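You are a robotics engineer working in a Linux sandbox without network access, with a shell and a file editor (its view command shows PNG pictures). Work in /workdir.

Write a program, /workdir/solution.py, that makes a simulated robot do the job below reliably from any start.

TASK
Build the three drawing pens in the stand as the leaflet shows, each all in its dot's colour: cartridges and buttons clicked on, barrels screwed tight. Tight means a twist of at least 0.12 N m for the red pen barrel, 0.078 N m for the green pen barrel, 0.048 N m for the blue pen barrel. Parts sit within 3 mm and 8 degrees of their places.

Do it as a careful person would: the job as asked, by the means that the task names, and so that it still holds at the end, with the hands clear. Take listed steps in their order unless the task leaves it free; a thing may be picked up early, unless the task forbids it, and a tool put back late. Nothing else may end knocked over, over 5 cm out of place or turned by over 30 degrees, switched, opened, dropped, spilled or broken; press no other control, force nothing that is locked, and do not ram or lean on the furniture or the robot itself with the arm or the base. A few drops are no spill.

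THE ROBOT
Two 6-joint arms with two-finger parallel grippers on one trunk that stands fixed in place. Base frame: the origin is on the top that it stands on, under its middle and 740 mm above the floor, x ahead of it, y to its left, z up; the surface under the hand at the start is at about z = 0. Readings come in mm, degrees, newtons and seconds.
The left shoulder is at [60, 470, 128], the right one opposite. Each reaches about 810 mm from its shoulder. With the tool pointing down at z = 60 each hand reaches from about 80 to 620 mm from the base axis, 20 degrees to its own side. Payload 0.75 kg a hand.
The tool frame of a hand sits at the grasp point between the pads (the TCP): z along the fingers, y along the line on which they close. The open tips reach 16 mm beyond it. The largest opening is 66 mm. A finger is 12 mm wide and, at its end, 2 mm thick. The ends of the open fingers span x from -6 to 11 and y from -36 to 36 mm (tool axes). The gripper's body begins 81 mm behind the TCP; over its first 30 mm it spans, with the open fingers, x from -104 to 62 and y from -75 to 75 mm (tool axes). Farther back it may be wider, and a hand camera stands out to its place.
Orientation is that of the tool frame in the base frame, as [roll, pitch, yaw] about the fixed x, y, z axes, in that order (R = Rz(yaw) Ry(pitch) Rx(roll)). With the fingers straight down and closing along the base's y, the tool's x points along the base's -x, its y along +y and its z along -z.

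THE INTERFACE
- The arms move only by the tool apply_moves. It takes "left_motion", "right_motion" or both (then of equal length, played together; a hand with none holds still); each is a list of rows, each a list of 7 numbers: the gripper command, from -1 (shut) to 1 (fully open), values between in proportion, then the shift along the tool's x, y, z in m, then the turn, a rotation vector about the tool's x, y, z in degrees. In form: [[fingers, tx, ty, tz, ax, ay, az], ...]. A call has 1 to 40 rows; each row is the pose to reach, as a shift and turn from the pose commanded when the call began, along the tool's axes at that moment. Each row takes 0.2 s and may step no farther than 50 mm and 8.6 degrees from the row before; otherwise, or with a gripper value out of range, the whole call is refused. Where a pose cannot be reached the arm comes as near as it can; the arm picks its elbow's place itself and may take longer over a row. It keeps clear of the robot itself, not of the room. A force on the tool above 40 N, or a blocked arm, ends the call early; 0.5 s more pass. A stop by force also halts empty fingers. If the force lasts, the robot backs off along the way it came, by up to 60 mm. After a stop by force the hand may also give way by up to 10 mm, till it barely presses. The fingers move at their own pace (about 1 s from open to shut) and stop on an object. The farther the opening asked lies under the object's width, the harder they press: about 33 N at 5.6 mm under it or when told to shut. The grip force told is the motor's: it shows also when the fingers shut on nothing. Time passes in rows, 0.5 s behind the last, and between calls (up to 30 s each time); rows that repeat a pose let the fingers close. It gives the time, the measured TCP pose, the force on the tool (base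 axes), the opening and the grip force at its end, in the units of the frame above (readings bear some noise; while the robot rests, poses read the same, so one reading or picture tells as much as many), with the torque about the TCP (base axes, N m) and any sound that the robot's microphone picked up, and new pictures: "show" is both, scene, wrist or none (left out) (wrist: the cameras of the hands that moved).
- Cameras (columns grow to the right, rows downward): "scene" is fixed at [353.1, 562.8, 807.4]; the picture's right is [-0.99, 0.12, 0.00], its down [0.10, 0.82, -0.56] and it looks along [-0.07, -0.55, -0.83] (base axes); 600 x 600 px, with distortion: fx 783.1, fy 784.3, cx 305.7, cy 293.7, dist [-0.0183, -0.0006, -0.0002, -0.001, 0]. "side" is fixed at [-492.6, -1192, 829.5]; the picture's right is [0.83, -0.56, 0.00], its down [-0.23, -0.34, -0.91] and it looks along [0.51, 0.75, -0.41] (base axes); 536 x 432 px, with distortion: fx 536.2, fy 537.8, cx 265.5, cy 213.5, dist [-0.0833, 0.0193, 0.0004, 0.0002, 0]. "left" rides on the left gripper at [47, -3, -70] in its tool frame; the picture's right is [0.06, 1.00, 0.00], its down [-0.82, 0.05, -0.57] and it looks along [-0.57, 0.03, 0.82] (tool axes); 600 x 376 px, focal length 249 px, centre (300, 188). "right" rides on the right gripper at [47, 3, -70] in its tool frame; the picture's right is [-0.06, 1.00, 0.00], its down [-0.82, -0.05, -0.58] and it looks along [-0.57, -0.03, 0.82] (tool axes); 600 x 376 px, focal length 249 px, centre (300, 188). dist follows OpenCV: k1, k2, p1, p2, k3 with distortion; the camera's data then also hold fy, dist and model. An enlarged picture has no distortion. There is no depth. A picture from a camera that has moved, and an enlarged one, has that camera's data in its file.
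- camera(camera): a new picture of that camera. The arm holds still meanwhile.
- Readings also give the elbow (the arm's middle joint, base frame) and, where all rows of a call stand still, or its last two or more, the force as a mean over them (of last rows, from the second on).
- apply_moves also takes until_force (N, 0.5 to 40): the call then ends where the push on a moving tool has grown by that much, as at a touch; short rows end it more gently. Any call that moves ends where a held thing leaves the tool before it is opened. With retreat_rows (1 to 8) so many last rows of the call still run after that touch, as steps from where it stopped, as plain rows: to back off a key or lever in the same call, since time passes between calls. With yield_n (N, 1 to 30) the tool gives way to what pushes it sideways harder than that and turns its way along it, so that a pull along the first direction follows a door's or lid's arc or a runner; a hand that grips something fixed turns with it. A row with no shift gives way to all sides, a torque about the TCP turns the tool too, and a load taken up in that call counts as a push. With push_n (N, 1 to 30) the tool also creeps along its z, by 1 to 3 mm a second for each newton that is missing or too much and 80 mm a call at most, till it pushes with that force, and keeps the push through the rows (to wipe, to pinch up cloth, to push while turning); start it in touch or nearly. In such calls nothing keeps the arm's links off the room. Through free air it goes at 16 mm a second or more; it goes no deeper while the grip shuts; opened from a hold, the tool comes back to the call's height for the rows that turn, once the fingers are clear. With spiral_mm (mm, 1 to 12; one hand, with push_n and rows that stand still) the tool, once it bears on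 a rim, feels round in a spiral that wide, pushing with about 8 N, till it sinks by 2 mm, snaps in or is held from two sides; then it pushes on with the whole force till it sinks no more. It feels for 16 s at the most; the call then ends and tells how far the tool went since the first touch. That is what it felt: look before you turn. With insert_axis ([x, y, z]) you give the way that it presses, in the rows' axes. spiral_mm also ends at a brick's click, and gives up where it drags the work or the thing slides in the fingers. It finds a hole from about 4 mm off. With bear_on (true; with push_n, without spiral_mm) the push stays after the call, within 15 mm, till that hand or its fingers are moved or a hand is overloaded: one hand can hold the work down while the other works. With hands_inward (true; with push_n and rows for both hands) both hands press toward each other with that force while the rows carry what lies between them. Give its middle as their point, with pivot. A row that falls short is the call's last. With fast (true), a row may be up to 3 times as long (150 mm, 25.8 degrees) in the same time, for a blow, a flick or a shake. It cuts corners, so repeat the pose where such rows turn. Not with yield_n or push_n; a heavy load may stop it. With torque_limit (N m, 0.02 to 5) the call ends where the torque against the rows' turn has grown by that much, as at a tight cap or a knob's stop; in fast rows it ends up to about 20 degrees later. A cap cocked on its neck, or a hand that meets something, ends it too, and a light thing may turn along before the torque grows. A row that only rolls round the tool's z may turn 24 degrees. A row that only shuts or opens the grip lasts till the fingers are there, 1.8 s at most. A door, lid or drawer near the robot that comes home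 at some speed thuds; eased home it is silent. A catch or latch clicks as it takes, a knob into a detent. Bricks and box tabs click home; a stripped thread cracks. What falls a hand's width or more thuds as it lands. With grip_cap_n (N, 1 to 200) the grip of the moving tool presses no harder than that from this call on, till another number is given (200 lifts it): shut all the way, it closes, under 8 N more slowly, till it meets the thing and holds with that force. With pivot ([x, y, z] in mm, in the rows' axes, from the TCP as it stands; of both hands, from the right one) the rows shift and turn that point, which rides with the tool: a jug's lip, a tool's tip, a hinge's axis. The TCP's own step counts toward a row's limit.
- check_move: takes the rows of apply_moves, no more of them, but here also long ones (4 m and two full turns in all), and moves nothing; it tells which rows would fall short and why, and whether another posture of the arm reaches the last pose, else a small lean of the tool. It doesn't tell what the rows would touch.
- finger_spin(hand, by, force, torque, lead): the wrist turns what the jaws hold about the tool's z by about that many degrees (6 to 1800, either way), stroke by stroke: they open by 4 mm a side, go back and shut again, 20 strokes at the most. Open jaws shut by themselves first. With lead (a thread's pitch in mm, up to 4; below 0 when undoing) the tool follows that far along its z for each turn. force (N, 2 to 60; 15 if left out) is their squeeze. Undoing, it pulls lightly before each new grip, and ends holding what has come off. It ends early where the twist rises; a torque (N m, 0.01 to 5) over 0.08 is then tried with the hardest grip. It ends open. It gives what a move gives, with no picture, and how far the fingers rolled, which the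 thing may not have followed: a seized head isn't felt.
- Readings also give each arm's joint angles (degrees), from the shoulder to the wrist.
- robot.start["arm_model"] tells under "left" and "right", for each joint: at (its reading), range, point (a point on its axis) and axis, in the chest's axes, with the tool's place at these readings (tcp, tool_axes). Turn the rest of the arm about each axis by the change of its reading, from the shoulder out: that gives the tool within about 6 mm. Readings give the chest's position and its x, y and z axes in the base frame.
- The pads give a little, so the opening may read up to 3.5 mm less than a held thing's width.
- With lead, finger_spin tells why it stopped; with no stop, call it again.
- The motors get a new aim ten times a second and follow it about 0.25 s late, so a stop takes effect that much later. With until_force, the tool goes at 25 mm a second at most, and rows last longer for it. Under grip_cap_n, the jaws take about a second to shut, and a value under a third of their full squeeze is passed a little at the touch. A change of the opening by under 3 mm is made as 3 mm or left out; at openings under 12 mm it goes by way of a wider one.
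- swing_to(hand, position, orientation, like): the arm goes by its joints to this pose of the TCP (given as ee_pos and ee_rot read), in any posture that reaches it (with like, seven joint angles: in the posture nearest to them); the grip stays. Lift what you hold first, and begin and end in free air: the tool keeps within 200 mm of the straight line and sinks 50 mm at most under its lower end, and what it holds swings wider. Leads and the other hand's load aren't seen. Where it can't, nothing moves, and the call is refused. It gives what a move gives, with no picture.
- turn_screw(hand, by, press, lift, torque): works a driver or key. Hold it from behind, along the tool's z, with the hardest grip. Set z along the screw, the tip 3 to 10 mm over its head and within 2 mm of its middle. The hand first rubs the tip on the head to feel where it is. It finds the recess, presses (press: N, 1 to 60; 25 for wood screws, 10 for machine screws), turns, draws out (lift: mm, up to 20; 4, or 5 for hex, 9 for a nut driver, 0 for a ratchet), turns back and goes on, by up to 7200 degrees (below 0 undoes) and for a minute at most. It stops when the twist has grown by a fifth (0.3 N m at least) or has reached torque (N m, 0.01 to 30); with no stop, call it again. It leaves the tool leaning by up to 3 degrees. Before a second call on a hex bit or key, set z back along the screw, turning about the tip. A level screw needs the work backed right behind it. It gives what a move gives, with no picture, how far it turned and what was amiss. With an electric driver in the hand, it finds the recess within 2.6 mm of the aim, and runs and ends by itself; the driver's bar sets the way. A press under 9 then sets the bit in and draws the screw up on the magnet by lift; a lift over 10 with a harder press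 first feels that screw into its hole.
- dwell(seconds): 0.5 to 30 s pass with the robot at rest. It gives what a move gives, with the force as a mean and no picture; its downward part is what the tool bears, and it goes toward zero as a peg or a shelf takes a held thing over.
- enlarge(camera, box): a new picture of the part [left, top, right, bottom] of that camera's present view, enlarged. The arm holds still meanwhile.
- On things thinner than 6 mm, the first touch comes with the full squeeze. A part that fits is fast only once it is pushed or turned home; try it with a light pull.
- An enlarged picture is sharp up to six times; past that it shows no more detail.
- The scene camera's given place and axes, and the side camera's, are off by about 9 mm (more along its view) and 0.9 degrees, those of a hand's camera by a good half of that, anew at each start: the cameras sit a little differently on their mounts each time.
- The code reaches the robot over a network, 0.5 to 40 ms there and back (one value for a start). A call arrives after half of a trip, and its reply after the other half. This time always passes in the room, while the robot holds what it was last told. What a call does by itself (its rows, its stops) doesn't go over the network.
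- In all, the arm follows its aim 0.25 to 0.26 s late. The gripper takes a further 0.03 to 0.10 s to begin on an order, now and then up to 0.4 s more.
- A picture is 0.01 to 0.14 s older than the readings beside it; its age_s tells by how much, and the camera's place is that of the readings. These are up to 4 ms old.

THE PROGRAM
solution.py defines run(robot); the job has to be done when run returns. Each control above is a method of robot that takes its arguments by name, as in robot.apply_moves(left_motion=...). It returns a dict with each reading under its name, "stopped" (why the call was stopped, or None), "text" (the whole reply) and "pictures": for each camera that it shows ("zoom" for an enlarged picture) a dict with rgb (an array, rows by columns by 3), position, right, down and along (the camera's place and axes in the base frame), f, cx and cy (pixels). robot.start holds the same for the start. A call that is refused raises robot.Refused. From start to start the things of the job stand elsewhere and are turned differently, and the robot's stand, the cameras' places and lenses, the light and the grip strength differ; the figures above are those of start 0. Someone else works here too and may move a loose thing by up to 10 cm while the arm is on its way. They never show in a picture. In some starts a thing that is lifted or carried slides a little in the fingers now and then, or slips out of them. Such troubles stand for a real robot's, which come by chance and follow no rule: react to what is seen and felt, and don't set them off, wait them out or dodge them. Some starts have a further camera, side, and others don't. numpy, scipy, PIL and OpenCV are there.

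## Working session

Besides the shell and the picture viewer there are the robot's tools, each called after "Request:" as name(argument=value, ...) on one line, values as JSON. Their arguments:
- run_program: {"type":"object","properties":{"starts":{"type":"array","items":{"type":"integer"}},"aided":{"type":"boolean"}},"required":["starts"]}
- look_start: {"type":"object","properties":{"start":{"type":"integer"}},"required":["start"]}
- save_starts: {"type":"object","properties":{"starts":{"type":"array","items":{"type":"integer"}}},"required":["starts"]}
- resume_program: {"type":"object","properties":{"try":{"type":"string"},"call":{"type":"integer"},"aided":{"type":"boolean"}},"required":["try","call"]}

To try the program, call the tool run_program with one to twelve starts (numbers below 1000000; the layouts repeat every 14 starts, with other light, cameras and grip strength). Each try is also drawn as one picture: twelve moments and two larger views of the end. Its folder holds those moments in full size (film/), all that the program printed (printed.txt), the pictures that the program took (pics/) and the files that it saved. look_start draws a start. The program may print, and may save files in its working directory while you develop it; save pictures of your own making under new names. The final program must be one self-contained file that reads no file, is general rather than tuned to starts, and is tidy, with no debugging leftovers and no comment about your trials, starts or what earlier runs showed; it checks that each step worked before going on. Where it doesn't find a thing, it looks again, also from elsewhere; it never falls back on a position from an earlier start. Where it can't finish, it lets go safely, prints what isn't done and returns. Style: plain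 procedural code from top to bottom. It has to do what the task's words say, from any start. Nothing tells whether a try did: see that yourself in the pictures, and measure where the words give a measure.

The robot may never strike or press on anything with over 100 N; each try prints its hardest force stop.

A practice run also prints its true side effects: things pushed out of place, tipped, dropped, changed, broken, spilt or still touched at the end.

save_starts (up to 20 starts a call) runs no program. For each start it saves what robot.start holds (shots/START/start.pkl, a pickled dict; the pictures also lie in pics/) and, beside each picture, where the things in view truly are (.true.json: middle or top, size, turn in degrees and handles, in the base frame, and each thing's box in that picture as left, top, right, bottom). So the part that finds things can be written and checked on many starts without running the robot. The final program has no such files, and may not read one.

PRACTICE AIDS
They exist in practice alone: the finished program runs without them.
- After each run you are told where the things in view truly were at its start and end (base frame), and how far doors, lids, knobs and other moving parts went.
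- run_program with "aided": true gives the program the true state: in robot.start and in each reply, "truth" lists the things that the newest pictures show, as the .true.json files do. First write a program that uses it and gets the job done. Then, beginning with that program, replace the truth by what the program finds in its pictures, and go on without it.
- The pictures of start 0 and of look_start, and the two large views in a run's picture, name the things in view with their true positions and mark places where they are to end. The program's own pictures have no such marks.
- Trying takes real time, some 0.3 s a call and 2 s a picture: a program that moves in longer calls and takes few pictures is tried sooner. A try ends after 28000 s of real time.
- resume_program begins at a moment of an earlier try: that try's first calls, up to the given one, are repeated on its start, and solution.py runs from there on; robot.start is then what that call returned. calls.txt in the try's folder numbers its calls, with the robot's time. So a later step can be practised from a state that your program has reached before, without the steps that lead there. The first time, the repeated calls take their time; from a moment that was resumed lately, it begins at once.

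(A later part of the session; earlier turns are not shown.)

View /workdir/v/a.png

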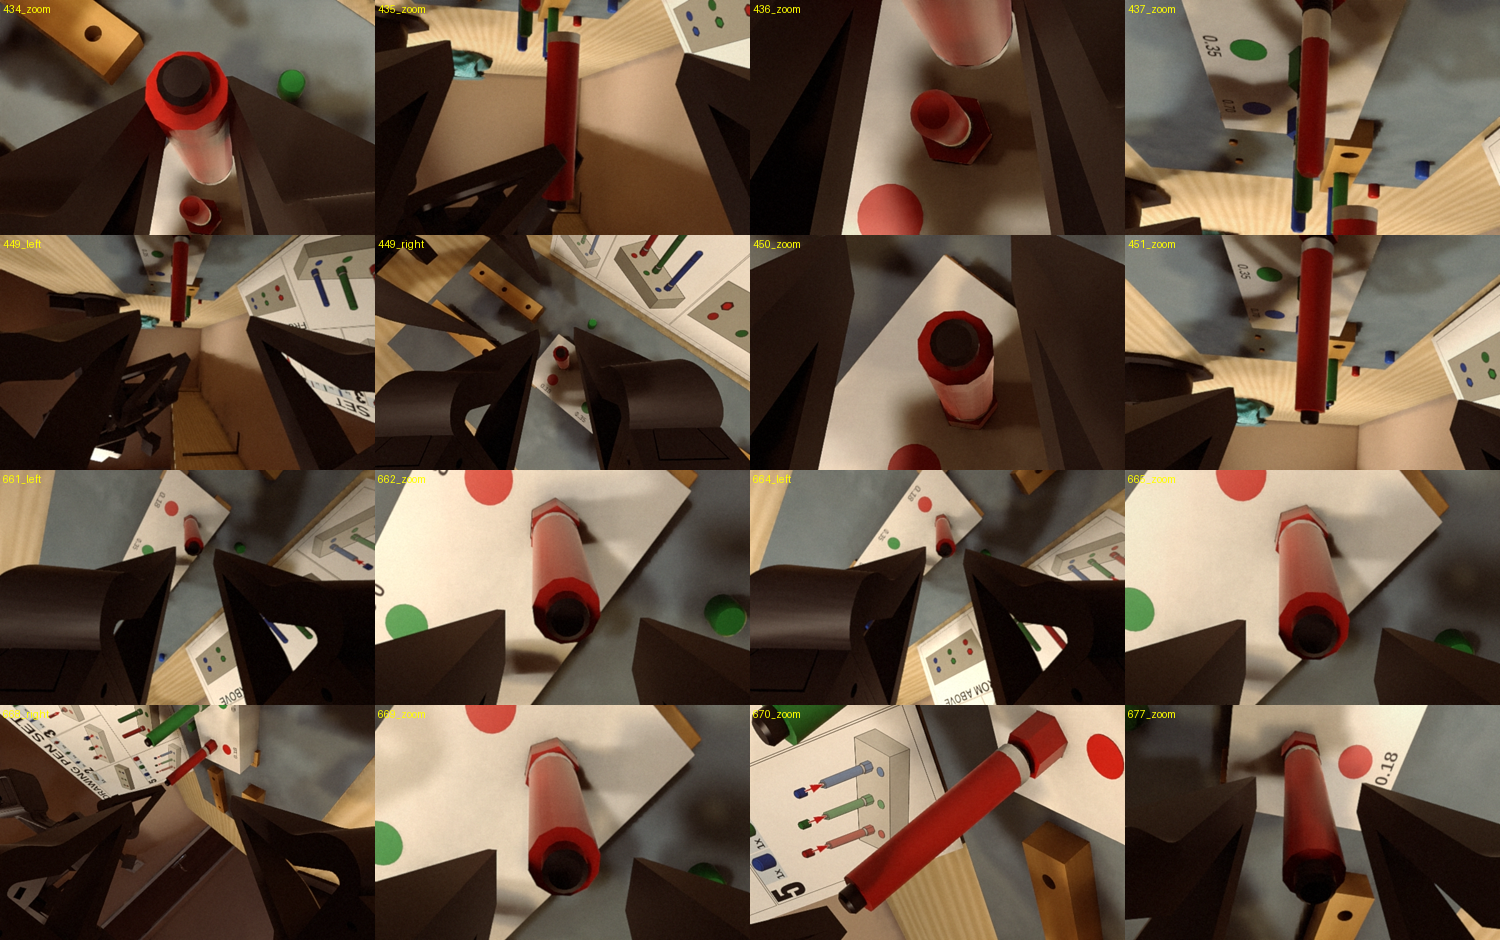

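Request:
run_program(starts=[164,165,1005,2020,3317,7006,15131,42000,88811,250007,600613,999983])

```text
start 164: the program ran to its end; ended at 1538 s after 793 calls; force stops 0; side effects: none; picture: runs/054_start164/film.png
truly, at the start (base frame, mm): red nib unit middle [304.0, 177.0, 20.0], turned 167.0 degrees; green nib unit middle [279.0, 87.0, 20.0], turned -136.0 degrees; blue nib unit middle [431.0, 310.0, 20.0], turned 100.0 degrees; red ink cartridge middle [395.0, 210.0, 40.0], turned -90.0 degrees; red pen barrel middle [395.0, -130.0, 55.0], turned -90.0 degrees; red end button middle [459.0, -292.0, 20.0], turned -100.0 degrees; green ink cartridge middle [395.0, 320.0, 40.0], turned -90.0 degrees; green pen barrel middle [395.0, -185.0, 55.0], turned -90.0 degrees; green end button middle [457.0, 57.0, 20.0], turned 146.0 degrees; blue ink cartridge middle [395.0, 265.0, 40.0], turned -90.0 degrees; blue pen barrel middle [395.0, -240.0, 55.0], turned -90.0 degrees; blue end button middle [204.0, -167.0, 20.0], turned 161.0 degrees; pen stand middle [345.0, 40.0, 30.0], turned -90.0 degrees; pen parts board middle [345.0, 40.0, 19.0], turned -90.0 degrees
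truly, at the end (base frame, mm): red nib unit middle [353.0, 100.0, 47.0], turned -152.0 degrees; green nib unit middle [353.0, 40.0, 47.0], turned 28.0 degrees; blue nib unit middle [353.0, -20.0, 47.0], turned -32.0 degrees; red ink cartridge middle [353.0, 100.0, 91.0], turned -102.0 degrees; red pen barrel middle [353.0, 100.0, 100.0], turned -145.0 degrees; red end button middle [353.0, 100.0, 141.0], turned -160.0 degrees; green ink cartridge middle [353.0, 41.0, 91.0], turned -122.0 degrees; green pen barrel middle [353.0, 40.0, 100.0], turned 69.0 degrees; green end button middle [353.0, 40.0, 141.0], turned -114.0 degrees; blue ink cartridge middle [352.0, -20.0, 91.0], turned 108.0 degrees; blue pen barrel middle [353.0, -20.0, 100.0], turned 168.0 degrees; blue end button middle [353.0, -20.0, 141.0], turned 43.0 degrees
All three pens are built.

start 165: the program ran to its end; ended at 1488 s after 781 calls; force stops 0; side effects: none; picture: runs/054_start165/film.png
truly, at the start (base frame, mm): red nib unit middle [456.0, 100.0, 20.0], turned 168.0 degrees; green nib unit middle [351.0, -111.0, 20.0], turned 131.0 degrees; blue nib unit middle [458.0, 297.0, 20.0], turned -135.0 degrees; red ink cartridge middle [395.0, 210.0, 40.0], turned -90.0 degrees; red pen barrel middle [395.0, -130.0, 55.0], turned -90.0 degrees; red end button middle [228.0, -287.0, 20.0], turned 13.0 degrees; green ink cartridge middle [395.0, 320.0, 40.0], turned -90.0 degrees; green pen barrel middle [395.0, -185.0, 55.0], turned -90.0 degrees; green end button middle [277.0, -95.0, 20.0], turned -147.0 degrees; blue ink cartridge middle [395.0, 265.0, 40.0], turned -90.0 degrees; blue pen barrel middle [395.0, -240.0, 55.0], turned -90.0 degrees;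 blue end button middle [426.0, -276.0, 20.0], turned -73.0 degrees
truly, at the end (base frame, mm): red nib unit middle [353.0, 100.0, 47.0], turned 147.0 degrees; green nib unit middle [353.0, 40.0, 47.0], turned -153.0 degrees; blue nib unit middle [353.0, -20.0, 47.0], turned -33.0 degrees; red ink cartridge middle [353.0, 100.0, 91.0], turned -103.0 degrees; red pen barrel middle [353.0, 100.0, 100.0], turned -146.0 degrees; red end button middle [353.0, 100.0, 141.0], turned 180.0 degrees; green ink cartridge middle [353.0, 40.0, 91.0], turned -133.0 degrees; green pen barrel middle [353.0, 40.0, 100.0], turned -155.0 degrees; green end button middle [353.0, 40.0, 141.0], turned -98.0 degrees; blue ink cartridge middle [353.0, -20.0, 91.0], turned 97.0 degrees; blue pen barrel middle [353.0, -20.0, 100.0], turned 149.0 degrees; blue end button middle [353.0, -20.0, 141.0], turned -153.0 degrees
All three pens are built.

start 1005: the program ran to its end; ended at 1466 s after 789 calls; force stops 0; side effects: none; picture: runs/054_start1005/film.png
truly, at the start (base frame, mm): red nib unit middle [456.0, 100.0, 20.0], turned 168.0 degrees; green nib unit middle [351.0, -111.0, 20.0], turned 131.0 degrees; blue nib unit middle [458.0, 297.0, 20.0], turned -135.0 degrees; red ink cartridge middle [395.0, 210.0, 40.0], turned -90.0 degrees; red pen barrel middle [395.0, -130.0, 55.0], turned -90.0 degrees; red end button middle [228.0, -287.0, 20.0], turned 13.0 degrees; green ink cartridge middle [395.0, 320.0, 40.0], turned -90.0 degrees; green pen barrel middle [395.0, -185.0, 55.0], turned -90.0 degrees; green end button middle [277.0, -95.0, 20.0], turned -147.0 degrees; blue ink cartridge middle [395.0, 265.0, 40.0], turned -90.0 degrees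; blue pen barrel middle [395.0, -240.0, 55.0], turned -90.0 degrees; blue end button middle [426.0, -276.0, 20.0], turned -73.0 degrees; pen stand middle [345.0, 40.0, 30.0], turned -90.0 degrees; pen parts board middle [345.0, 40.0, 19.0], turned -90.0 degrees
truly, at the end (base frame, mm): red nib unit middle [353.0, 100.0, 47.0], turned -152.0 degrees; green nib unit middle [353.0, 40.0, 47.0], turned -153.0 degrees; blue nib unit middle [352.0, -20.0, 47.0], turned -33.0 degrees; red ink cartridge middle [353.0, 100.0, 92.0], turned -102.0 degrees; red pen barrel middle [353.0, 100.0, 100.0], turned -143.0 degrees; red end button middle [353.0, 100.0, 141.0], turned -176.0 degrees; green ink cartridge middle [353.0, 40.0, 91.0], turned -134.0 degrees; green pen barrel middle [353.0, 40.0, 100.0], turned -159.0 degrees; green end button middle [353.0, 40.0, 141.0], turned -97.0 degrees; blue ink cartridge middle [352.0, -20.0, 91.0], turned 97.0 degrees; blue pen barrel middle [352.0, -20.0, 100.0], turned 148.0 degrees; blue end button middle [352.0, -20.0, 141.0], turned -153.0 degrees
All three pens are built.

start 2020: the program ran to its end; ended at 1491 s after 826 calls; force stops 0; side effects: none; picture: runs/054_start2020/film.png
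truly, at the start (base frame, mm): red nib unit middle [350.0, 223.0, 20.0], turned -5.0 degrees; green nib unit middle [424.0, 237.0, 20.0], turned -105.0 degrees; blue nib unit middle [363.0, 330.0, 20.0], turned 47.0 degrees; red ink cartridge middle [395.0, 210.0, 40.0], turned -90.0 degrees; red pen barrel middle [395.0, -130.0, 55.0], turned -90.0 degrees; red end button middle [236.0, -217.0, 20.0], turned 10.0 degrees; green ink cartridge middle [395.0, 320.0, 40.0], turned -90.0 degrees; green pen barrel middle [395.0, -185.0, 55.0], turned -90.0 degrees; green end button middle [412.0, 71.0, 20.0], turned 78.0 degrees; blue ink cartridge middle [395.0, 265.0, 40.0], turned -90.0 degrees; blue pen barrel middle [395.0, -240.0, 55.0], turned -90.0 degrees; blue end button middle [412.0, -289.0, 20.0], turned 96.0 degrees
truly, at the end (base frame, mm): red nib unit middle [353.0, 101.0, 47.0], turned -92.0 degrees; green nib unit middle [353.0, 41.0, 47.0], turned -153.0 degrees; blue nib unit middle [353.0, -19.0, 47.0], turned -32.0 degrees; red ink cartridge middle [353.0, 101.0, 91.0], turned -103.0 degrees; red pen barrel middle [353.0, 101.0, 100.0], turned -26.0 degrees; red end button middle [353.0, 101.0, 141.0], turned 151.0 degrees; green ink cartridge middle [353.0, 41.0, 91.0], turned -125.0 degrees; green pen barrel middle [353.0, 41.0, 100.0], turned 37.0 degrees; green end button middle [353.0, 41.0, 141.0], turned 118.0 degrees; blue ink cartridge middle [353.0, -19.0, 91.0], turned 17.0 degrees; blue pen barrel middle [353.0, -19.0, 100.0], turned 46.0 degrees; blue end button middle [353.0, -19.0, 141.0], turned -123.0 degrees
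All three pens are built.

start 3317: the program ran to its end; ended at 1518 s after 754 calls; force stops 0; side effects: none; picture: runs/054_start3317/film.png
truly, at the start (base frame, mm): red nib unit middle [377.0, 169.0, 20.0], turned -31.0 degrees; blue nib unit middle [205.0, 300.0, 20.0], turned 123.0 degrees; red ink cartridge middle [345.0, 210.0, 40.0], turned -90.0 degrees; red pen barrel middle [345.0, -130.0, 55.0], turned -90.0 degrees; red end button middle [147.0, -249.0, 20.0], turned 15.0 degrees; green ink cartridge middle [345.0, 320.0, 40.0], turned -90.0 degrees; green pen barrel middle [345.0, -185.0, 55.0], turned -90.0 degrees; green end button middle [403.0, -122.0, 20.0], turned -43.0 degrees; blue ink cartridge middle [345.0, 265.0, 40.0], turned -90.0 degrees; blue pen barrel middle [345.0, -240.0, 55.0], turned -90.0 degrees; blue end button middle [250.0, -283.0, 20.0], turned -65.0 degrees; pen stand middle [295.0, 40.0, 30.0], turned -90.0 degrees; pen parts board middle [295.0, 40.0, 19.0], turned -90.0 degrees
truly, at the end (base frame, mm): red nib unit middle [303.0, 100.0, 47.0], turned -152.0 degrees; blue nib unit middle [303.0, -20.0, 47.0], turned -33.0 degrees; red ink cartridge middle [303.0, 100.0, 91.0], turned -104.0 degrees; red pen barrel middle [303.0, 100.0, 100.0], turned 144.0 degrees; red end button middle [303.0, 100.0, 141.0], turned 165.0 degrees; green ink cartridge middle [303.0, 40.0, 91.0], turned -122.0 degrees; green pen barrel middle [303.0, 40.0, 100.0], turned 87.0 degrees; green end button middle [303.0, 40.0, 141.0], turned 101.0 degrees; blue ink cartridge middle [303.0, -20.0, 91.0], turned 126.0 degrees; blue pen barrel middle [303.0, -20.0, 100.0], turned 142.0 degrees; blue end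 button middle [303.0, -20.0, 141.0], turned -15.0 degrees
All three pens are built.

start 7006: the program ran to its end; ended at 1452 s after 791 calls; force stops 0; side effects: none; picture: runs/054_start7006/film.png
truly, at the start (base frame, mm): red nib unit middle [369.0, 179.0, 20.0], turned -32.0 degrees; green nib unit middle [305.0, 162.0, 26.0], turned 60.0 degrees; blue nib unit middle [218.0, 338.0, 20.0], turned -47.0 degrees; red ink cartridge middle [395.0, 210.0, 40.0], turned -90.0 degrees; red pen barrel middle [395.0, -130.0, 55.0], turned -90.0 degrees; red end button middle [422.0, -197.0, 20.0], turned -174.0 degrees; green ink cartridge middle [395.0, 320.0, 40.0], turned -90.0 degrees; green pen barrel middle [395.0, -185.0, 55.0], turned -90.0 degrees; green end button middle [464.0, -16.0, 20.0], turned 88.0 degrees; blue ink cartridge middle [395.0, 265.0, 40.0], turned -90.0 degrees; blue pen barrel middle [395.0, -240.0, 55.0], turned -90.0 degrees; blue end button middle [197.0, -26.0, 20.0], turned 155.0 degrees
truly, at the end (base frame, mm): red nib unit middle [353.0, 100.0, 47.0], turned -153.0 degrees; green nib unit middle [352.0, 40.0, 47.0], turned 27.0 degrees; blue nib unit middle [352.0, -20.0, 47.0], turned -32.0 degrees; red ink cartridge middle [353.0, 100.0, 91.0], turned -104.0 degrees; red pen barrel middle [353.0, 100.0, 100.0], turned -143.0 degrees; red end button middle [353.0, 100.0, 141.0], turned 77.0 degrees; green ink cartridge middle [352.0, 40.0, 91.0], turned -123.0 degrees; green pen barrel middle [352.0, 40.0, 100.0], turned -172.0 degrees; green end button middle [352.0, 40.0, 141.0], turned 99.0 degrees; blue ink cartridge middle [352.0, -20.0, 91.0], turned 97.0 degrees; blue pen barrel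 middle [352.0, -20.0, 100.0], turned 159.0 degrees; blue end button middle [352.0, -20.0, 141.0], turned 15.0 degrees
All three pens are built.

start 15131: the program ran to its end; ended at 1595 s after 858 calls; force stops 0; side effects: none; picture: runs/054_start15131/film.png
truly, at the start (base frame, mm): red nib unit middle [456.0, 100.0, 20.0], turned 168.0 degrees; green nib unit middle [351.0, -111.0, 20.0], turned 131.0 degrees; blue nib unit middle [458.0, 297.0, 20.0], turned -135.0 degrees; red ink cartridge middle [395.0, 210.0, 40.0], turned -90.0 degrees; red pen barrel middle [395.0, -130.0, 55.0], turned -90.0 degrees; red end button middle [228.0, -287.0, 20.0], turned 13.0 degrees; green ink cartridge middle [395.0, 320.0, 40.0], turned -90.0 degrees; green pen barrel middle [395.0, -185.0, 55.0], turned -90.0 degrees; green end button middle [277.0, -95.0, 20.0], turned -147.0 degrees; blue ink cartridge middle [395.0, 265.0, 40.0], turned -90.0 degrees; blue pen barrel middle [395.0, -240.0, 55.0], turned -90.0 degrees; blue end button middle [426.0, -276.0, 20.0], turned -73.0 degrees; pen stand middle [345.0, 40.0, 30.0], turned -90.0 degrees; pen parts board middle [345.0, 40.0, 19.0], turned -90.0 degrees
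truly, at the end (base frame, mm): red nib unit middle [353.0, 101.0, 47.0], turned -152.0 degrees; green nib unit middle [353.0, 41.0, 47.0], turned -152.0 degrees; blue nib unit middle [352.0, -19.0, 47.0], turned -32.0 degrees; red ink cartridge middle [352.0, 101.0, 92.0], turned -103.0 degrees; red pen barrel middle [353.0, 101.0, 100.0], turned -148.0 degrees; red end button middle [353.0, 101.0, 141.0], turned -177.0 degrees; green ink cartridge middle [353.0, 41.0, 91.0], turned -133.0 degrees; green pen barrel middle [353.0, 41.0, 100.0], turned -159.0 degrees; green end button middle [353.0, 41.0, 141.0], turned -99.0 degrees; blue ink cartridge middle [352.0, -19.0, 91.0], turned 97.0 degrees; blue pen barrel middle [352.0, -19.0, 100.0], turned 148.0 degrees; blue end button middle [352.0, -19.0, 141.0], turned -154.0 degrees
All three pens are built.

start 42000: the program ran to its end; ended at 1745 s after 891 calls; force stops 0; side effects: none; picture: runs/054_start42000/film.png
truly, at the start (base frame, mm): red nib unit middle [450.0, 75.0, 20.0], turned 11.0 degrees; green nib unit middle [465.0, 19.0, 20.0], turned 137.0 degrees; blue nib unit middle [239.0, 184.0, 20.0], turned 83.0 degrees; red ink cartridge middle [395.0, 210.0, 40.0], turned -90.0 degrees; red pen barrel middle [395.0, -130.0, 55.0], turned -90.0 degrees; red end button middle [470.0, -221.0, 20.0], turned 113.0 degrees; green ink cartridge middle [395.0, 320.0, 40.0], turned -90.0 degrees; green pen barrel middle [395.0, -185.0, 55.0], turned -90.0 degrees; green end button middle [395.0, -101.0, 20.0], turned 107.0 degrees; blue ink cartridge middle [395.0, 265.0, 40.0], turned -90.0 degrees; blue pen barrel middle [395.0, -240.0, 55.0], turned -90.0 degrees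; blue end button middle [432.0, -294.0, 20.0], turned 47.0 degrees; pen stand middle [345.0, 40.0, 30.0], turned -90.0 degrees; pen parts board middle [345.0, 40.0, 19.0], turned -90.0 degrees; drawing pen set leaflet middle [610.0, 40.0, 133.0], turned -90.0 degrees
truly, at the end (base frame, mm): red nib unit middle [353.0, 100.0, 47.0], turned -152.0 degrees; green nib unit middle [353.0, 40.0, 47.0], turned -152.0 degrees; blue nib unit middle [353.0, -20.0, 47.0], turned -90.0 degrees; red ink cartridge middle [353.0, 100.0, 91.0], turned -125.0 degrees; red pen barrel middle [353.0, 100.0, 100.0], turned 179.0 degrees; red end button middle [353.0, 100.0, 141.0], turned 57.0 degrees; green ink cartridge middle [353.0, 40.0, 91.0], turned -122.0 degrees; green pen barrel middle [353.0, 40.0, 100.0], turned 34.0 degrees; green end button middle [353.0, 40.0, 141.0], turned 51.0 degrees; blue ink cartridge middle [353.0, -20.0, 91.0], turned 23.0 degrees; blue pen barrel middle [353.0, -20.0, 100.0], turned 26.0 degrees; blue end button middle [353.0, -20.0, 141.0], turned 168.0 degrees
the blue nib unit is not in its place
All three pens are built.

start 88811: the program ran to its end; ended at 1447 s after 753 calls; force stops 0; side effects: none; picture: runs/054_start88811/film.png
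truly, at the start (base frame, mm): red nib unit middle [472.0, 93.0, 20.0], turned -20.0 degrees; green nib unit middle [410.0, 145.0, 20.0], turned -59.0 degrees; blue nib unit middle [256.0, 78.0, 20.0], turned 162.0 degrees; red ink cartridge middle [395.0, 210.0, 40.0], turned -90.0 degrees; red pen barrel middle [395.0, -130.0, 55.0], turned -90.0 degrees; red end button middle [385.0, -296.0, 20.0], turned 77.0 degrees; green ink cartridge middle [395.0, 320.0, 40.0], turned -90.0 degrees; green pen barrel middle [395.0, -185.0, 55.0], turned -90.0 degrees; green end button middle [284.0, -101.0, 20.0], turned 83.0 degrees; blue ink cartridge middle [395.0, 265.0, 40.0], turned -90.0 degrees; blue pen barrel middle [395.0, -240.0, 55.0], turned -90.0 degrees; blue end button middle [257.0, -228.0, 20.0], turned 161.0 degrees
truly, at the end (base frame, mm): red nib unit middle [353.0, 100.0, 47.0], turned -152.0 degrees; green nib unit middle [352.0, 40.0, 47.0], turned -153.0 degrees; blue nib unit middle [352.0, -20.0, 47.0], turned -32.0 degrees; red ink cartridge middle [353.0, 100.0, 91.0], turned -113.0 degrees; red pen barrel middle [353.0, 100.0, 100.0], turned -142.0 degrees; red end button middle [353.0, 100.0, 141.0], turned 7.0 degrees; green ink cartridge middle [352.0, 40.0, 91.0], turned -123.0 degrees; green pen barrel middle [352.0, 40.0, 100.0], turned 35.0 degrees; green end button middle [352.0, 40.0, 141.0], turned -7.0 degrees; blue ink cartridge middle [352.0, -20.0, 91.0], turned 8.0 degrees; blue pen barrel middle [352.0, -20.0, 100.0], turned 57.0 degrees; blue end button middle [352.0, -20.0, 141.0], turned -68.0 degrees
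All three pens are built.

start 250007: the program ran to its end; ended at 1526 s after 782 calls; force stops 0; side effects: none; picture: runs/054_start250007/film.png
truly, at the start (base frame, mm): red nib unit middle [472.0, 93.0, 20.0], turned -20.0 degrees; green nib unit middle [410.0, 145.0, 20.0], turned -59.0 degrees; blue nib unit middle [256.0, 78.0, 20.0], turned 162.0 degrees; red ink cartridge middle [395.0, 210.0, 40.0], turned -90.0 degrees; red pen barrel middle [395.0, -130.0, 55.0], turned -90.0 degrees; red end button middle [385.0, -296.0, 20.0], turned 77.0 degrees; green ink cartridge middle [395.0, 320.0, 40.0], turned -90.0 degrees; green pen barrel middle [395.0, -185.0, 55.0], turned -90.0 degrees; green end button middle [284.0, -101.0, 20.0], turned 83.0 degrees; blue ink cartridge middle [395.0, 265.0, 40.0], turned -90.0 degrees; blue pen barrel middle [395.0, -240.0, 55.0], turned -90.0 degrees; blue end button middle [257.0, -228.0, 20.0], turned 161.0 degrees; pen stand middle [345.0, 40.0, 30.0], turned -90.0 degrees; pen parts board middle [345.0, 40.0, 19.0], turned -90.0 degrees
truly, at the end (base frame, mm): red nib unit middle [352.0, 100.0, 47.0], turned -152.0 degrees; green nib unit middle [353.0, 40.0, 47.0], turned -150.0 degrees; blue nib unit middle [352.0, -20.0, 47.0], turned -33.0 degrees; red ink cartridge middle [352.0, 100.0, 91.0], turned -113.0 degrees; red pen barrel middle [352.0, 100.0, 100.0], turned -143.0 degrees; red end button middle [352.0, 100.0, 141.0], turned 8.0 degrees; green ink cartridge middle [352.0, 40.0, 92.0], turned -119.0 degrees; green pen barrel middle [353.0, 40.0, 100.0], turned 36.0 degrees; green end button middle [353.0, 40.0, 141.0], turned -7.0 degrees; blue ink cartridge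 middle [352.0, -20.0, 91.0], turned 7.0 degrees; blue pen barrel middle [352.0, -20.0, 100.0], turned 57.0 degrees; blue end button middle [352.0, -20.0, 141.0], turned -77.0 degrees
All three pens are built.

start 600613: the program ran to its end; ended at 1498 s after 751 calls; force stops 0; side effects: none; picture: runs/054_start600613/film.png
truly, at the start (base frame, mm): red nib unit middle [377.0, 169.0, 20.0], turned -31.0 degrees; green nib unit middle [278.0, -96.0, 20.0], turned -131.0 degrees; blue nib unit middle [205.0, 300.0, 20.0], turned 123.0 degrees; red ink cartridge middle [345.0, 210.0, 40.0], turned -90.0 degrees; red pen barrel middle [345.0, -130.0, 55.0], turned -90.0 degrees; red end button middle [147.0, -249.0, 20.0], turned 15.0 degrees; green ink cartridge middle [345.0, 320.0, 40.0], turned -90.0 degrees; green pen barrel middle [345.0, -185.0, 55.0], turned -90.0 degrees; green end button middle [403.0, -122.0, 20.0], turned -43.0 degrees; blue ink cartridge middle [345.0, 265.0, 40.0], turned -90.0 degrees; blue pen barrel middle [345.0, -240.0, 55.0], turned -90.0 degrees; blue end button middle [250.0, -283.0, 20.0], turned -65.0 degrees
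truly, at the end (base frame, mm): red nib unit middle [303.0, 100.0, 47.0], turned -153.0 degrees; green nib unit middle [303.0, 40.0, 47.0], turned 28.0 degrees; blue nib unit middle [303.0, -20.0, 47.0], turned -31.0 degrees; red ink cartridge middle [303.0, 100.0, 91.0], turned -102.0 degrees; red pen barrel middle [303.0, 100.0, 100.0], turned 144.0 degrees; red end button middle [303.0, 100.0, 141.0], turned 164.0 degrees; green ink cartridge middle [303.0, 40.0, 91.0], turned -122.0 degrees; green pen barrel middle [303.0, 40.0, 100.0], turned 77.0 degrees; green end button middle [303.0, 40.0, 141.0], turned 101.0 degrees; blue ink cartridge middle [303.0, -20.0, 91.0], turned 105.0 degrees; blue pen barrel middle [303.0, -20.0, 100.0], turned 117.0 degrees; blue end button middle [303.0, -20.0, 141.0], turned -14.0 degrees
All three pens are built.

start 999983: the program ran to its end; ended at 1572 s after 851 calls; force stops 0; side effects: none; picture: runs/054_start999983/film.png
truly, at the start (base frame, mm): red nib unit middle [388.0, 34.0, 20.0], turned -1.0 degrees; green nib unit middle [286.0, 217.0, 20.0], turned -142.0 degrees; blue nib unit middle [233.0, 356.0, 20.0], turned 148.0 degrees; red ink cartridge middle [345.0, 210.0, 40.0], turned -90.0 degrees; red pen barrel middle [345.0, -130.0, 55.0], turned -90.0 degrees; red end button middle [430.0, -255.0, 20.0], turned -173.0 degrees; green ink cartridge middle [345.0, 320.0, 40.0], turned -90.0 degrees; green pen barrel middle [345.0, -185.0, 55.0], turned -90.0 degrees; green end button middle [294.0, 166.0, 20.0], turned -116.0 degrees; blue ink cartridge middle [345.0, 265.0, 40.0], turned -90.0 degrees; blue pen barrel middle [345.0, -240.0, 55.0], turned -90.0 degrees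; blue end button middle [397.0, -198.0, 20.0], turned -90.0 degrees; pen stand middle [295.0, 40.0, 30.0], turned -90.0 degrees
truly, at the end (base frame, mm): red nib unit middle [303.0, 101.0, 47.0], turned -152.0 degrees; green nib unit middle [303.0, 41.0, 47.0], turned 27.0 degrees; blue nib unit middle [302.0, -19.0, 47.0], turned -93.0 degrees; red ink cartridge middle [303.0, 101.0, 91.0], turned -110.0 degrees; red pen barrel middle [303.0, 101.0, 100.0], turned 162.0 degrees; red end button middle [303.0, 101.0, 141.0], turned -52.0 degrees; green ink cartridge middle [303.0, 41.0, 91.0], turned -123.0 degrees; green pen barrel middle [303.0, 41.0, 100.0], turned 122.0 degrees; green end button middle [303.0, 41.0, 141.0], turned 104.0 degrees; blue ink cartridge middle [302.0, -19.0, 91.0], turned -3.0 degrees; blue pen barrel middle [302.0, -19.0, 100.0], turned 36.0 degrees; blue end button middle [302.0, -19.0, 141.0], turned 50.0 degrees
All three pens are built.
```

```bash
cd /workdir; md5sum solution.py solution_053.py; ls runs/054_start42000 runs/054_start42000/pics | head -150; cat runs/054_start42000/printed.txt; cat sheet.py
```

```text
ffc35c603eeff12603df8ec05524810d  solution.py
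ffc35c603eeff12603df8ec05524810d  solution_053.py
runs/054_start42000:
calls.txt
film
film.png
pics
printed.txt
solution.py

runs/054_start42000/pics:
000_left.json
000_left.png
000_right.json
000_right.png
000_scene.json
000_scene.png
000_side.json
000_side.png
003_zoom.json
003_zoom.png
006_left.json
006_left.png
011_left.json
011_left.png
017_left.json
017_left.png
022_left.json
022_left.png
025_left.json
025_left.png
030_left.json
030_left.png
034_left.json
034_left.png
038_left.json
038_left.png
042_left.json
042_left.png
045_left.json
045_left.png
048_left.json
048_left.png
054_right.json
054_right.png
058_right.json
058_right.png
063_right.json
063_right.png
067_right.json
067_right.png
070_right.json
070_right.png
074_right.json
074_right.png
076_right.json
076_right.png
080_right.json
080_right.png
085_right.json
085_right.png
086_zoom.json
086_zoom.png
087_zoom.json
087_zoom.png
088_zoom.json
088_zoom.png
089_zoom.json
089_zoom.png
090_zoom.json
090_zoom.png
094_left.json
094_left.png
095_zoom.json
095_zoom.png
096_zoom.json
096_zoom.png
097_zoom.json
097_zoom.png
102_right.json
102_right.png
103_zoom.json
103_zoom.png
104_zoom.json
104_zoom.png
106_right.json
106_right.png
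110_left.json
110_left.png
112_left.json
112_left.png
116_right.json
116_right.png
117_zoom.json
117_zoom.png
121_left.json
121_left.png
126_right.json
126_right.png
132_left.json
132_left.png
136_right.json
136_right.png
139_right.json
139_right.png
140_zoom.json
140_zoom.png
141_zoom.json
141_zoom.png
146_left.json
146_left.png
148_zoom.json
148_zoom.png
166_left.json
166_left.png
167_zoom.json
167_zoom.png
178_left.json
178_left.png
178_right.json
178_right.png
179_zoom.json
179_zoom.png
180_zoom.json
180_zoom.png
193_left.json
193_left.png
193_right.json
193_right.png
194_zoom.json
194_zoom.png
195_zoom.json
195_zoom.png
199_left.json
199_left.png
200_zoom.json
200_zoom.png
217_left.json
217_left.png
218_zoom.json
218_zoom.png
229_left.json
229_left.png
229_right.json
229_right.png
230_zoom.json
230_zoom.png
231_zoom.json
231_zoom.png
250_left.json
250_left.png
250_right.json
the blue nib unit is not in its place
All three pens are built.
import sys,glob,os
from PIL import Image, ImageDraw
d,lo,hi,out=sys.argv[1],int(sys.argv[2]),int(sys.argv[3]),sys.argv[4]
pat=sys.argv[5] if len(sys.argv)>5 else 'zoom'
fs=sorted([f for f in glob.glob(d+'/pics/*.png') if lo<=int(os.path.basename(f).split('_')[0])<=hi and any(p in f for p in pat.split(','))],key=lambda f:int(os.path.basename(f).split('_')[0]))
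W,H,C=300,230,4
im=Image.new('RGB',(W*C,H*((len(fs)+C-1)//C)))
for i,f in enumerate(fs):
    a=Image.open(f); a.thumbnail((W,H)); im.paste(a,(W*(i%C),H*(i//C))); ImageDraw.Draw(im).text((W*(i%C)+3,H*(i//C)+3),os.path.basename(f),fill=(255,255,0))
im.save(out); print(len(fs))
```

```bash
cd /workdir; cat runs/054_start42000/calls.txt | head -170 | cut -c1-160; ls runs/054_start3317; cat runs/054_start3317/printed.txt
```

```text
1 1.4 s apply_moves
2 4.3 s apply_moves
3 4.3 s enlarge
4 8.5 s apply_moves
5 9.2 s apply_moves
6 18.0 s apply_moves
7 23.5 s apply_moves
8 24.2 s apply_moves
9 33.0 s apply_moves
10 41.5 s apply_moves
11 42.7 s apply_moves
12 43.4 s apply_moves
13 52.2 s apply_moves
14 58.4 s apply_moves
15 59.2 s apply_moves
16 67.3 s apply_moves
17 68.1 s apply_moves
18 77.0 s apply_moves
19 80.5 s apply_moves
20 81.3 s apply_moves
21 82.1 s apply_moves
22 89.0 s apply_moves
23 89.7 s apply_moves
24 98.4 s apply_moves
25 99.6 s apply_moves
26 100.3 s apply_moves
27 106.2 s apply_moves
28 107.1 s apply_moves
29 107.8 s apply_moves
30 113.4 s apply_moves
31 114.1 s apply_moves
32 122.5 s apply_moves
33 123.3 s apply_moves
34 132.3 s apply_moves
35 137.6 s apply_moves
36 143.2 s apply_moves
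37 144.0 s apply_moves
38 152.7 s apply_moves
39 159.3 s apply_moves
40 160.0 s apply_moves
41 168.8 s apply_moves
42 175.5 s apply_moves
43 176.4 s apply_moves
44 177.1 s apply_moves
45 185.9 s apply_moves
46 191.1 s apply_moves
47 191.8 s apply_moves
48 200.2 s apply_moves
49 200.9 s apply_moves
50 209.8 s apply_moves
51 211.1 s apply_moves
52 211.8 s apply_moves
53 216.4 s apply_moves
54 217.2 s apply_moves
55 225.5 s apply_moves
56 226.2 s apply_moves
57 226.9 s apply_moves
58 235.0 s apply_moves
59 235.8 s apply_moves
60 244.4 s apply_moves
61 245.2 s apply_moves
62 245.3 s enlarge
63 245.7 s enlarge
64 246.1 s enlarge
65 246.6 s enlarge
66 246.9 s enlarge
67 254.8 s apply_moves
68 261.4 s apply_moves
69 262.2 s apply_moves
70 262.2 s enlarge
71 262.6 s enlarge
72 262.9 s enlarge
73 269.9 s apply_moves
74 278.5 s apply_moves
75 280.2 s apply_moves
76 280.9 s apply_moves
77 281.1 s enlarge
78 281.4 s enlarge
79 285.6 s apply_moves
80 286.3 s apply_moves
81 294.4 s apply_moves
82 301.6 s apply_moves
83 302.3 s apply_moves
84 304.8 s apply_moves
85 305.6 s apply_moves
86 312.5 s apply_moves
87 316.1 s apply_moves
88 316.8 s apply_moves
89 317.0 s enlarge
90 321.1 s apply_moves
91 329.3 s apply_moves
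92 330.1 s apply_moves
93 338.2 s apply_moves
94 346.8 s apply_moves
95 348.1 s apply_moves
96 348.8 s apply_moves
97 357.8 s apply_moves
98 359.1 s apply_moves
99 367.7 s apply_moves
100 369.9 s apply_moves
101 370.6 s apply_moves
102 379.2 s apply_moves
103 381.4 s apply_moves
104 386.6 s apply_moves
105 387.3 s apply_moves
106 389.5 s apply_moves
107 390.2 s apply_moves
108 390.3 s enlarge
109 390.5 s enlarge
110 395.9 s apply_moves
111 404.5 s apply_moves
112 406.2 s apply_moves
113 407.0 s apply_moves
114 407.7 s apply_moves
115 407.9 s enlarge
116 410.0 s apply_moves
117 410.7 s apply_moves
118 412.1 s apply_moves
119 412.8 s apply_moves
120 413.6 s apply_moves
121 414.7 s apply_moves
122 416.1 s apply_moves
123 421.4 s apply_moves
124 422.8 s apply_moves
125 423.9 s apply_moves
126 424.7 s apply_moves
127 425.6 s apply_moves
128 426.7 s apply_moves
129 428.1 s apply_moves
130 436.7 s apply_moves
131 438.0 s apply_moves
132 438.8 s apply_moves
133 438.8 s enlarge
134 440.3 s apply_moves
135 441.7 s apply_moves
136 442.4 s apply_moves
137 443.6 s apply_moves
138 445.0 s apply_moves
139 450.8 s apply_moves
140 451.5 s apply_moves
141 452.4 s apply_moves
142 460.2 s apply_moves
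143 461.1 s apply_moves
144 461.4 s enlarge
145 461.4 s enlarge
146 464.0 s apply_moves
147 464.7 s apply_moves
148 465.5 s apply_moves
149 466.2 s apply_moves
150 467.1 s apply_moves
151 468.1 s apply_moves
152 469.0 s apply_moves
153 470.0 s apply_moves
154 470.9 s apply_moves
155 471.9 s apply_moves
156 473.0 s apply_moves
157 474.3 s apply_moves
158 475.1 s apply_moves
159 475.4 s enlarge
160 475.4 s enlarge
161 483.3 s apply_moves
162 488.7 s apply_moves
163 489.4 s apply_moves
164 489.5 s enlarge
165 492.9 s apply_moves
166 493.7 s apply_moves
167 494.4 s apply_moves
168 495.8 s apply_moves
169 496.5 s apply_moves
170 497.7 s apply_moves
calls.txt
film
film.png
pics
printed.txt
solution.py
All three pens are built.
```

```bash
cd /workdir; ls runs/054_start42000/pics | grep zoom.png | sort -n | tr '\n' ' '; python3 sheet.py runs/054_start42000 140 345 v/a.png zoom; grep -n "not in its place" -B28 -A14 solution.py | head -150
```

```text
003_zoom.png 086_zoom.png 087_zoom.png 088_zoom.png 089_zoom.png 090_zoom.png 095_zoom.png 096_zoom.png 097_zoom.png 103_zoom.png 104_zoom.png 117_zoom.png 140_zoom.png 141_zoom.png 148_zoom.png 167_zoom.png 179_zoom.png 180_zoom.png 194_zoom.png 195_zoom.png 200_zoom.png 218_zoom.png 230_zoom.png 231_zoom.png 251_zoom.png 252_zoom.png 257_zoom.png 274_zoom.png 275_zoom.png 297_zoom.png 298_zoom.png 308_zoom.png 323_zoom.png 324_zoom.png 332_zoom.png 333_zoom.png 359_zoom.png 360_zoom.png 374_zoom.png 375_zoom.png 381_zoom.png 394_zoom.png 395_zoom.png 396_zoom.png 397_zoom.png 413_zoom.png 414_zoom.png 418_zoom.png 435_zoom.png 436_zoom.png 437_zoom.png 438_zoom.png 448_zoom.png 449_zoom.png 454_zoom.png 469_zoom.png 470_zoom.png 471_zoom.png 472_zoom.png 487_zoom.png 488_zoom.png 492_zoom.png 510_zoom.png 511_zoom.png 512_zoom.png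 513_zoom.png 530_zoom.png 531_zoom.png 541_zoom.png 554_zoom.png 566_zoom.png 576_zoom.png 600_zoom.png 601_zoom.png 605_zoom.png 620_zoom.png 621_zoom.png 622_zoom.png 623_zoom.png 637_zoom.png 638_zoom.png 647_zoom.png 662_zoom.png 675_zoom.png 686_zoom.png 707_zoom.png 708_zoom.png 712_zoom.png 725_zoom.png 726_zoom.png 727_zoom.png 728_zoom.png 747_zoom.png 748_zoom.png 754_zoom.png 766_zoom.png 777_zoom.png 787_zoom.png 801_zoom.png 802_zoom.png 808_zoom.png 822_zoom.png 823_zoom.png 824_zoom.png 825_zoom.png 842_zoom.png 843_zoom.png 848_zoom.png 858_zoom.png 861_zoom.png 879_zoom.png 880_zoom.png 881_zoom.png 882_zoom.png 893_zoom.png 894_zoom.png 898_zoom.png 910_zoom.png 911_zoom.png 912_zoom.png 913_zoom.png 945_zoom.png 946_zoom.png 24
1697-
1698-
1699-def put_on(arm, place):
1700-    """Enters the held part and presses it home.
1701-
1702-    One that has gone down beside its pen is lifted off and tried again; so is one that does not click, harder.
1703-    """
1704-    part = arm.held[0]
1705-    shape, part.begun = part.shape, True
1706-    for extra in (0, 3, 9):
1707-        press_home(arm, enter(arm, place), shape.push + extra * shape.clicks)
1708-        if part.seated or (not shape.clicks and norm(load_pose(arm)[:2, 3] - seat_of(part)[:2, 3]) < 7):
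1709-            let_go(arm)
1710-            return
1711-        rise(arm, shape.lead_in + 16)
1712-    raise Setback(f"the {part.name} does not go home")
1713-
1714-
1715-def build_in(part):
1716-    plan = fetch(part)
1717-    if plan.arm.held is None:
1718-        post_watcher(plan.arm, corners_of(part.shape, part.pose), [])
1719-    else:
1720-        put_on(plan.arm, plan.place)
1721-    height = inspect(plan.arm, part)
1722-    if not part.shape.clicks and height >= part.shape.proud:
1723-        if np.isinf(height):
1724-            lose(part, part.pose)
1725:        raise Setback(f"the {part.name} is not in its place")
1726-    part.seated = True
1727-
1728-
1729-# ---------------------------------------------------------------- screwing a barrel tight, standing a pen upright
1730-
1731-GRIP_HEIGHT, STROKE, STROKE_OPENING = 125.0, 150.0, 32.0
1732-
1733-
1734-def screwing_pose(arm, part, roll):
1735-    """The tool's pose upright over the pen, with the wrist rolled to the given angle."""
1736-    socket = seat_of(part)[:3, 3]
1737-    out = bearing(socket - carry(arm.base, arm.shoulder))
1738-    return frame((socket[0], socket[1], GRIP_HEIGHT), (0, 0, out)) @ pitch(180) @ spin(roll)
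1739-
```

View /workdir/v/a.png

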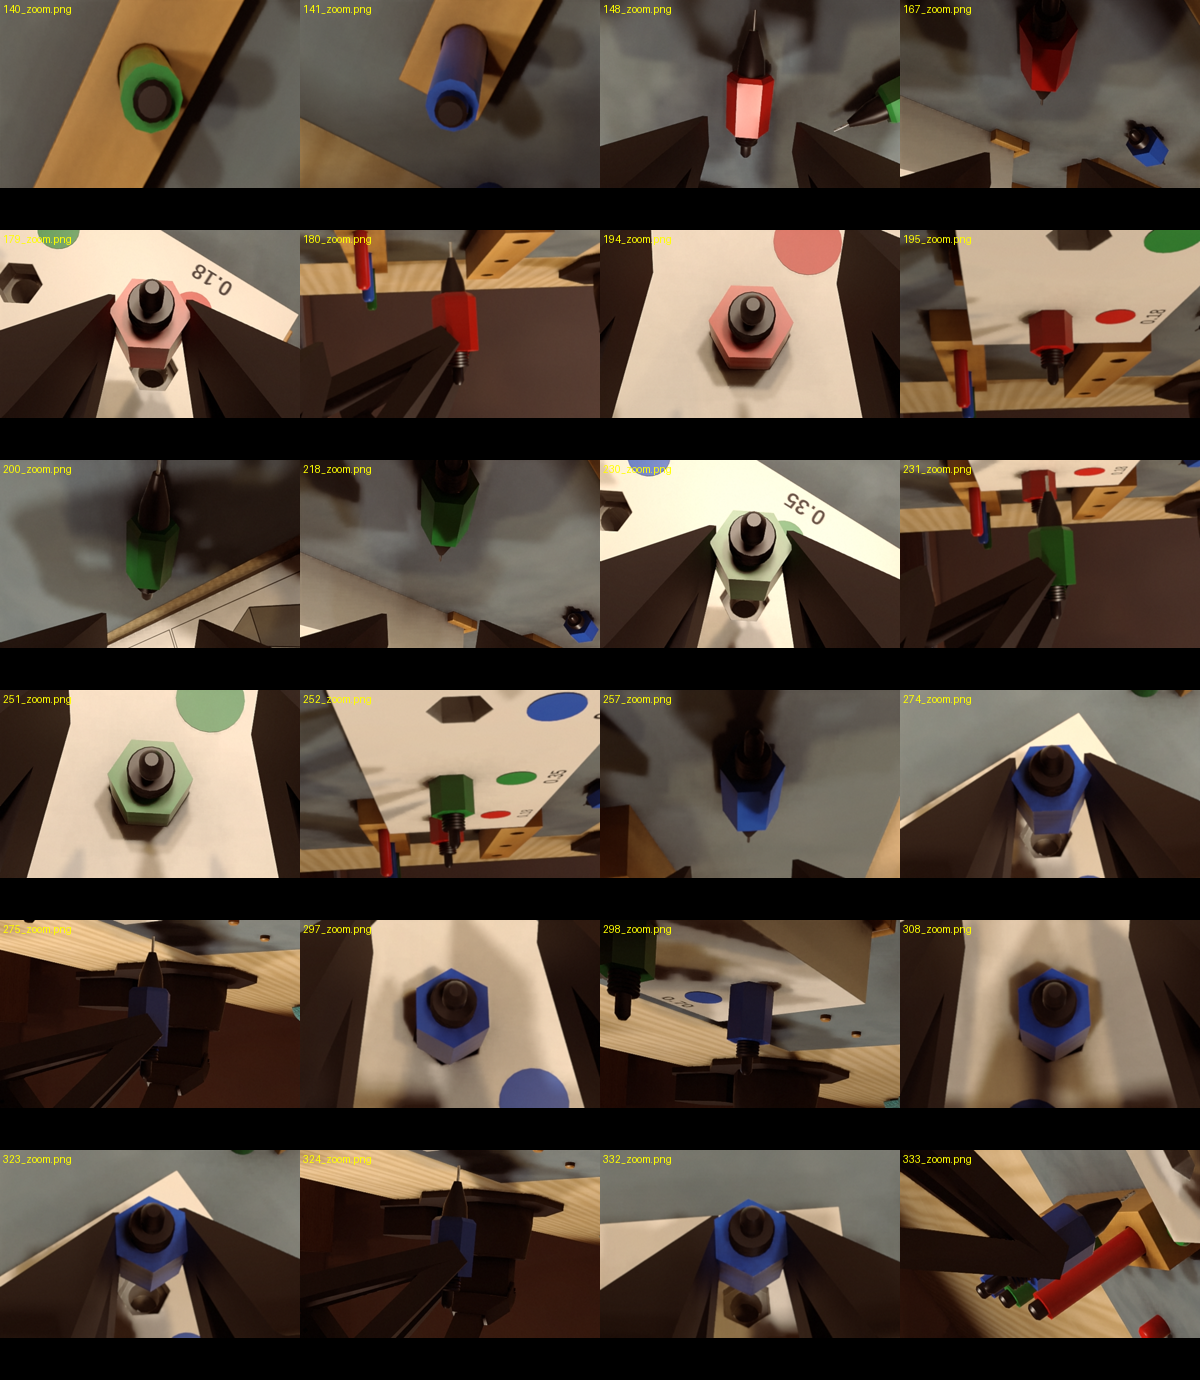

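View /workdir/runs/054_start3317/film.png

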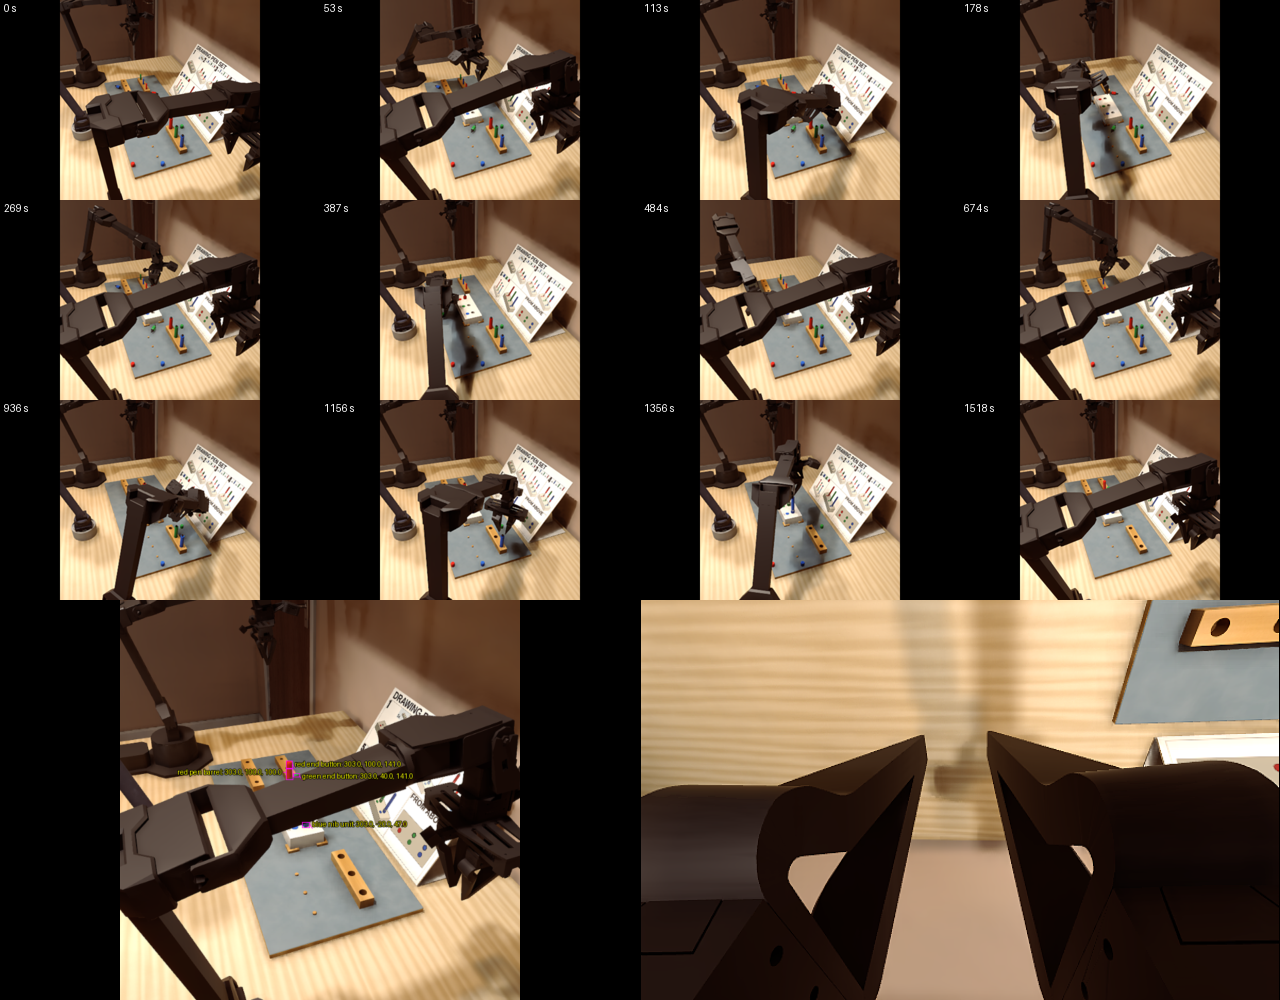

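```bash
cd /workdir; python3 sheet.py runs/054_start42000 355 365 v/b1.png zoom; python3 sheet.py runs/054_start3317 160 340 v/b2.png zoom; python3 - <<'E'
from PIL import Image
a=Image.open('v/b1.png'); b=Image.open('v/b2.png')
im=Image.new('RGB',(1200,a.height+b.height)); im.paste(a,(0,0)); im.paste(b,(0,a.height)); im.save('v/b.png')
E
md5sum solution.py runs/054_start42000/solution.py runs/053_start152/solution.py
```

```text
2
22
ffc35c603eeff12603df8ec05524810d  solution.py
ffc35c603eeff12603df8ec05524810d  runs/054_start42000/solution.py
ffc35c603eeff12603df8ec05524810d  runs/053_start152/solution.py
```

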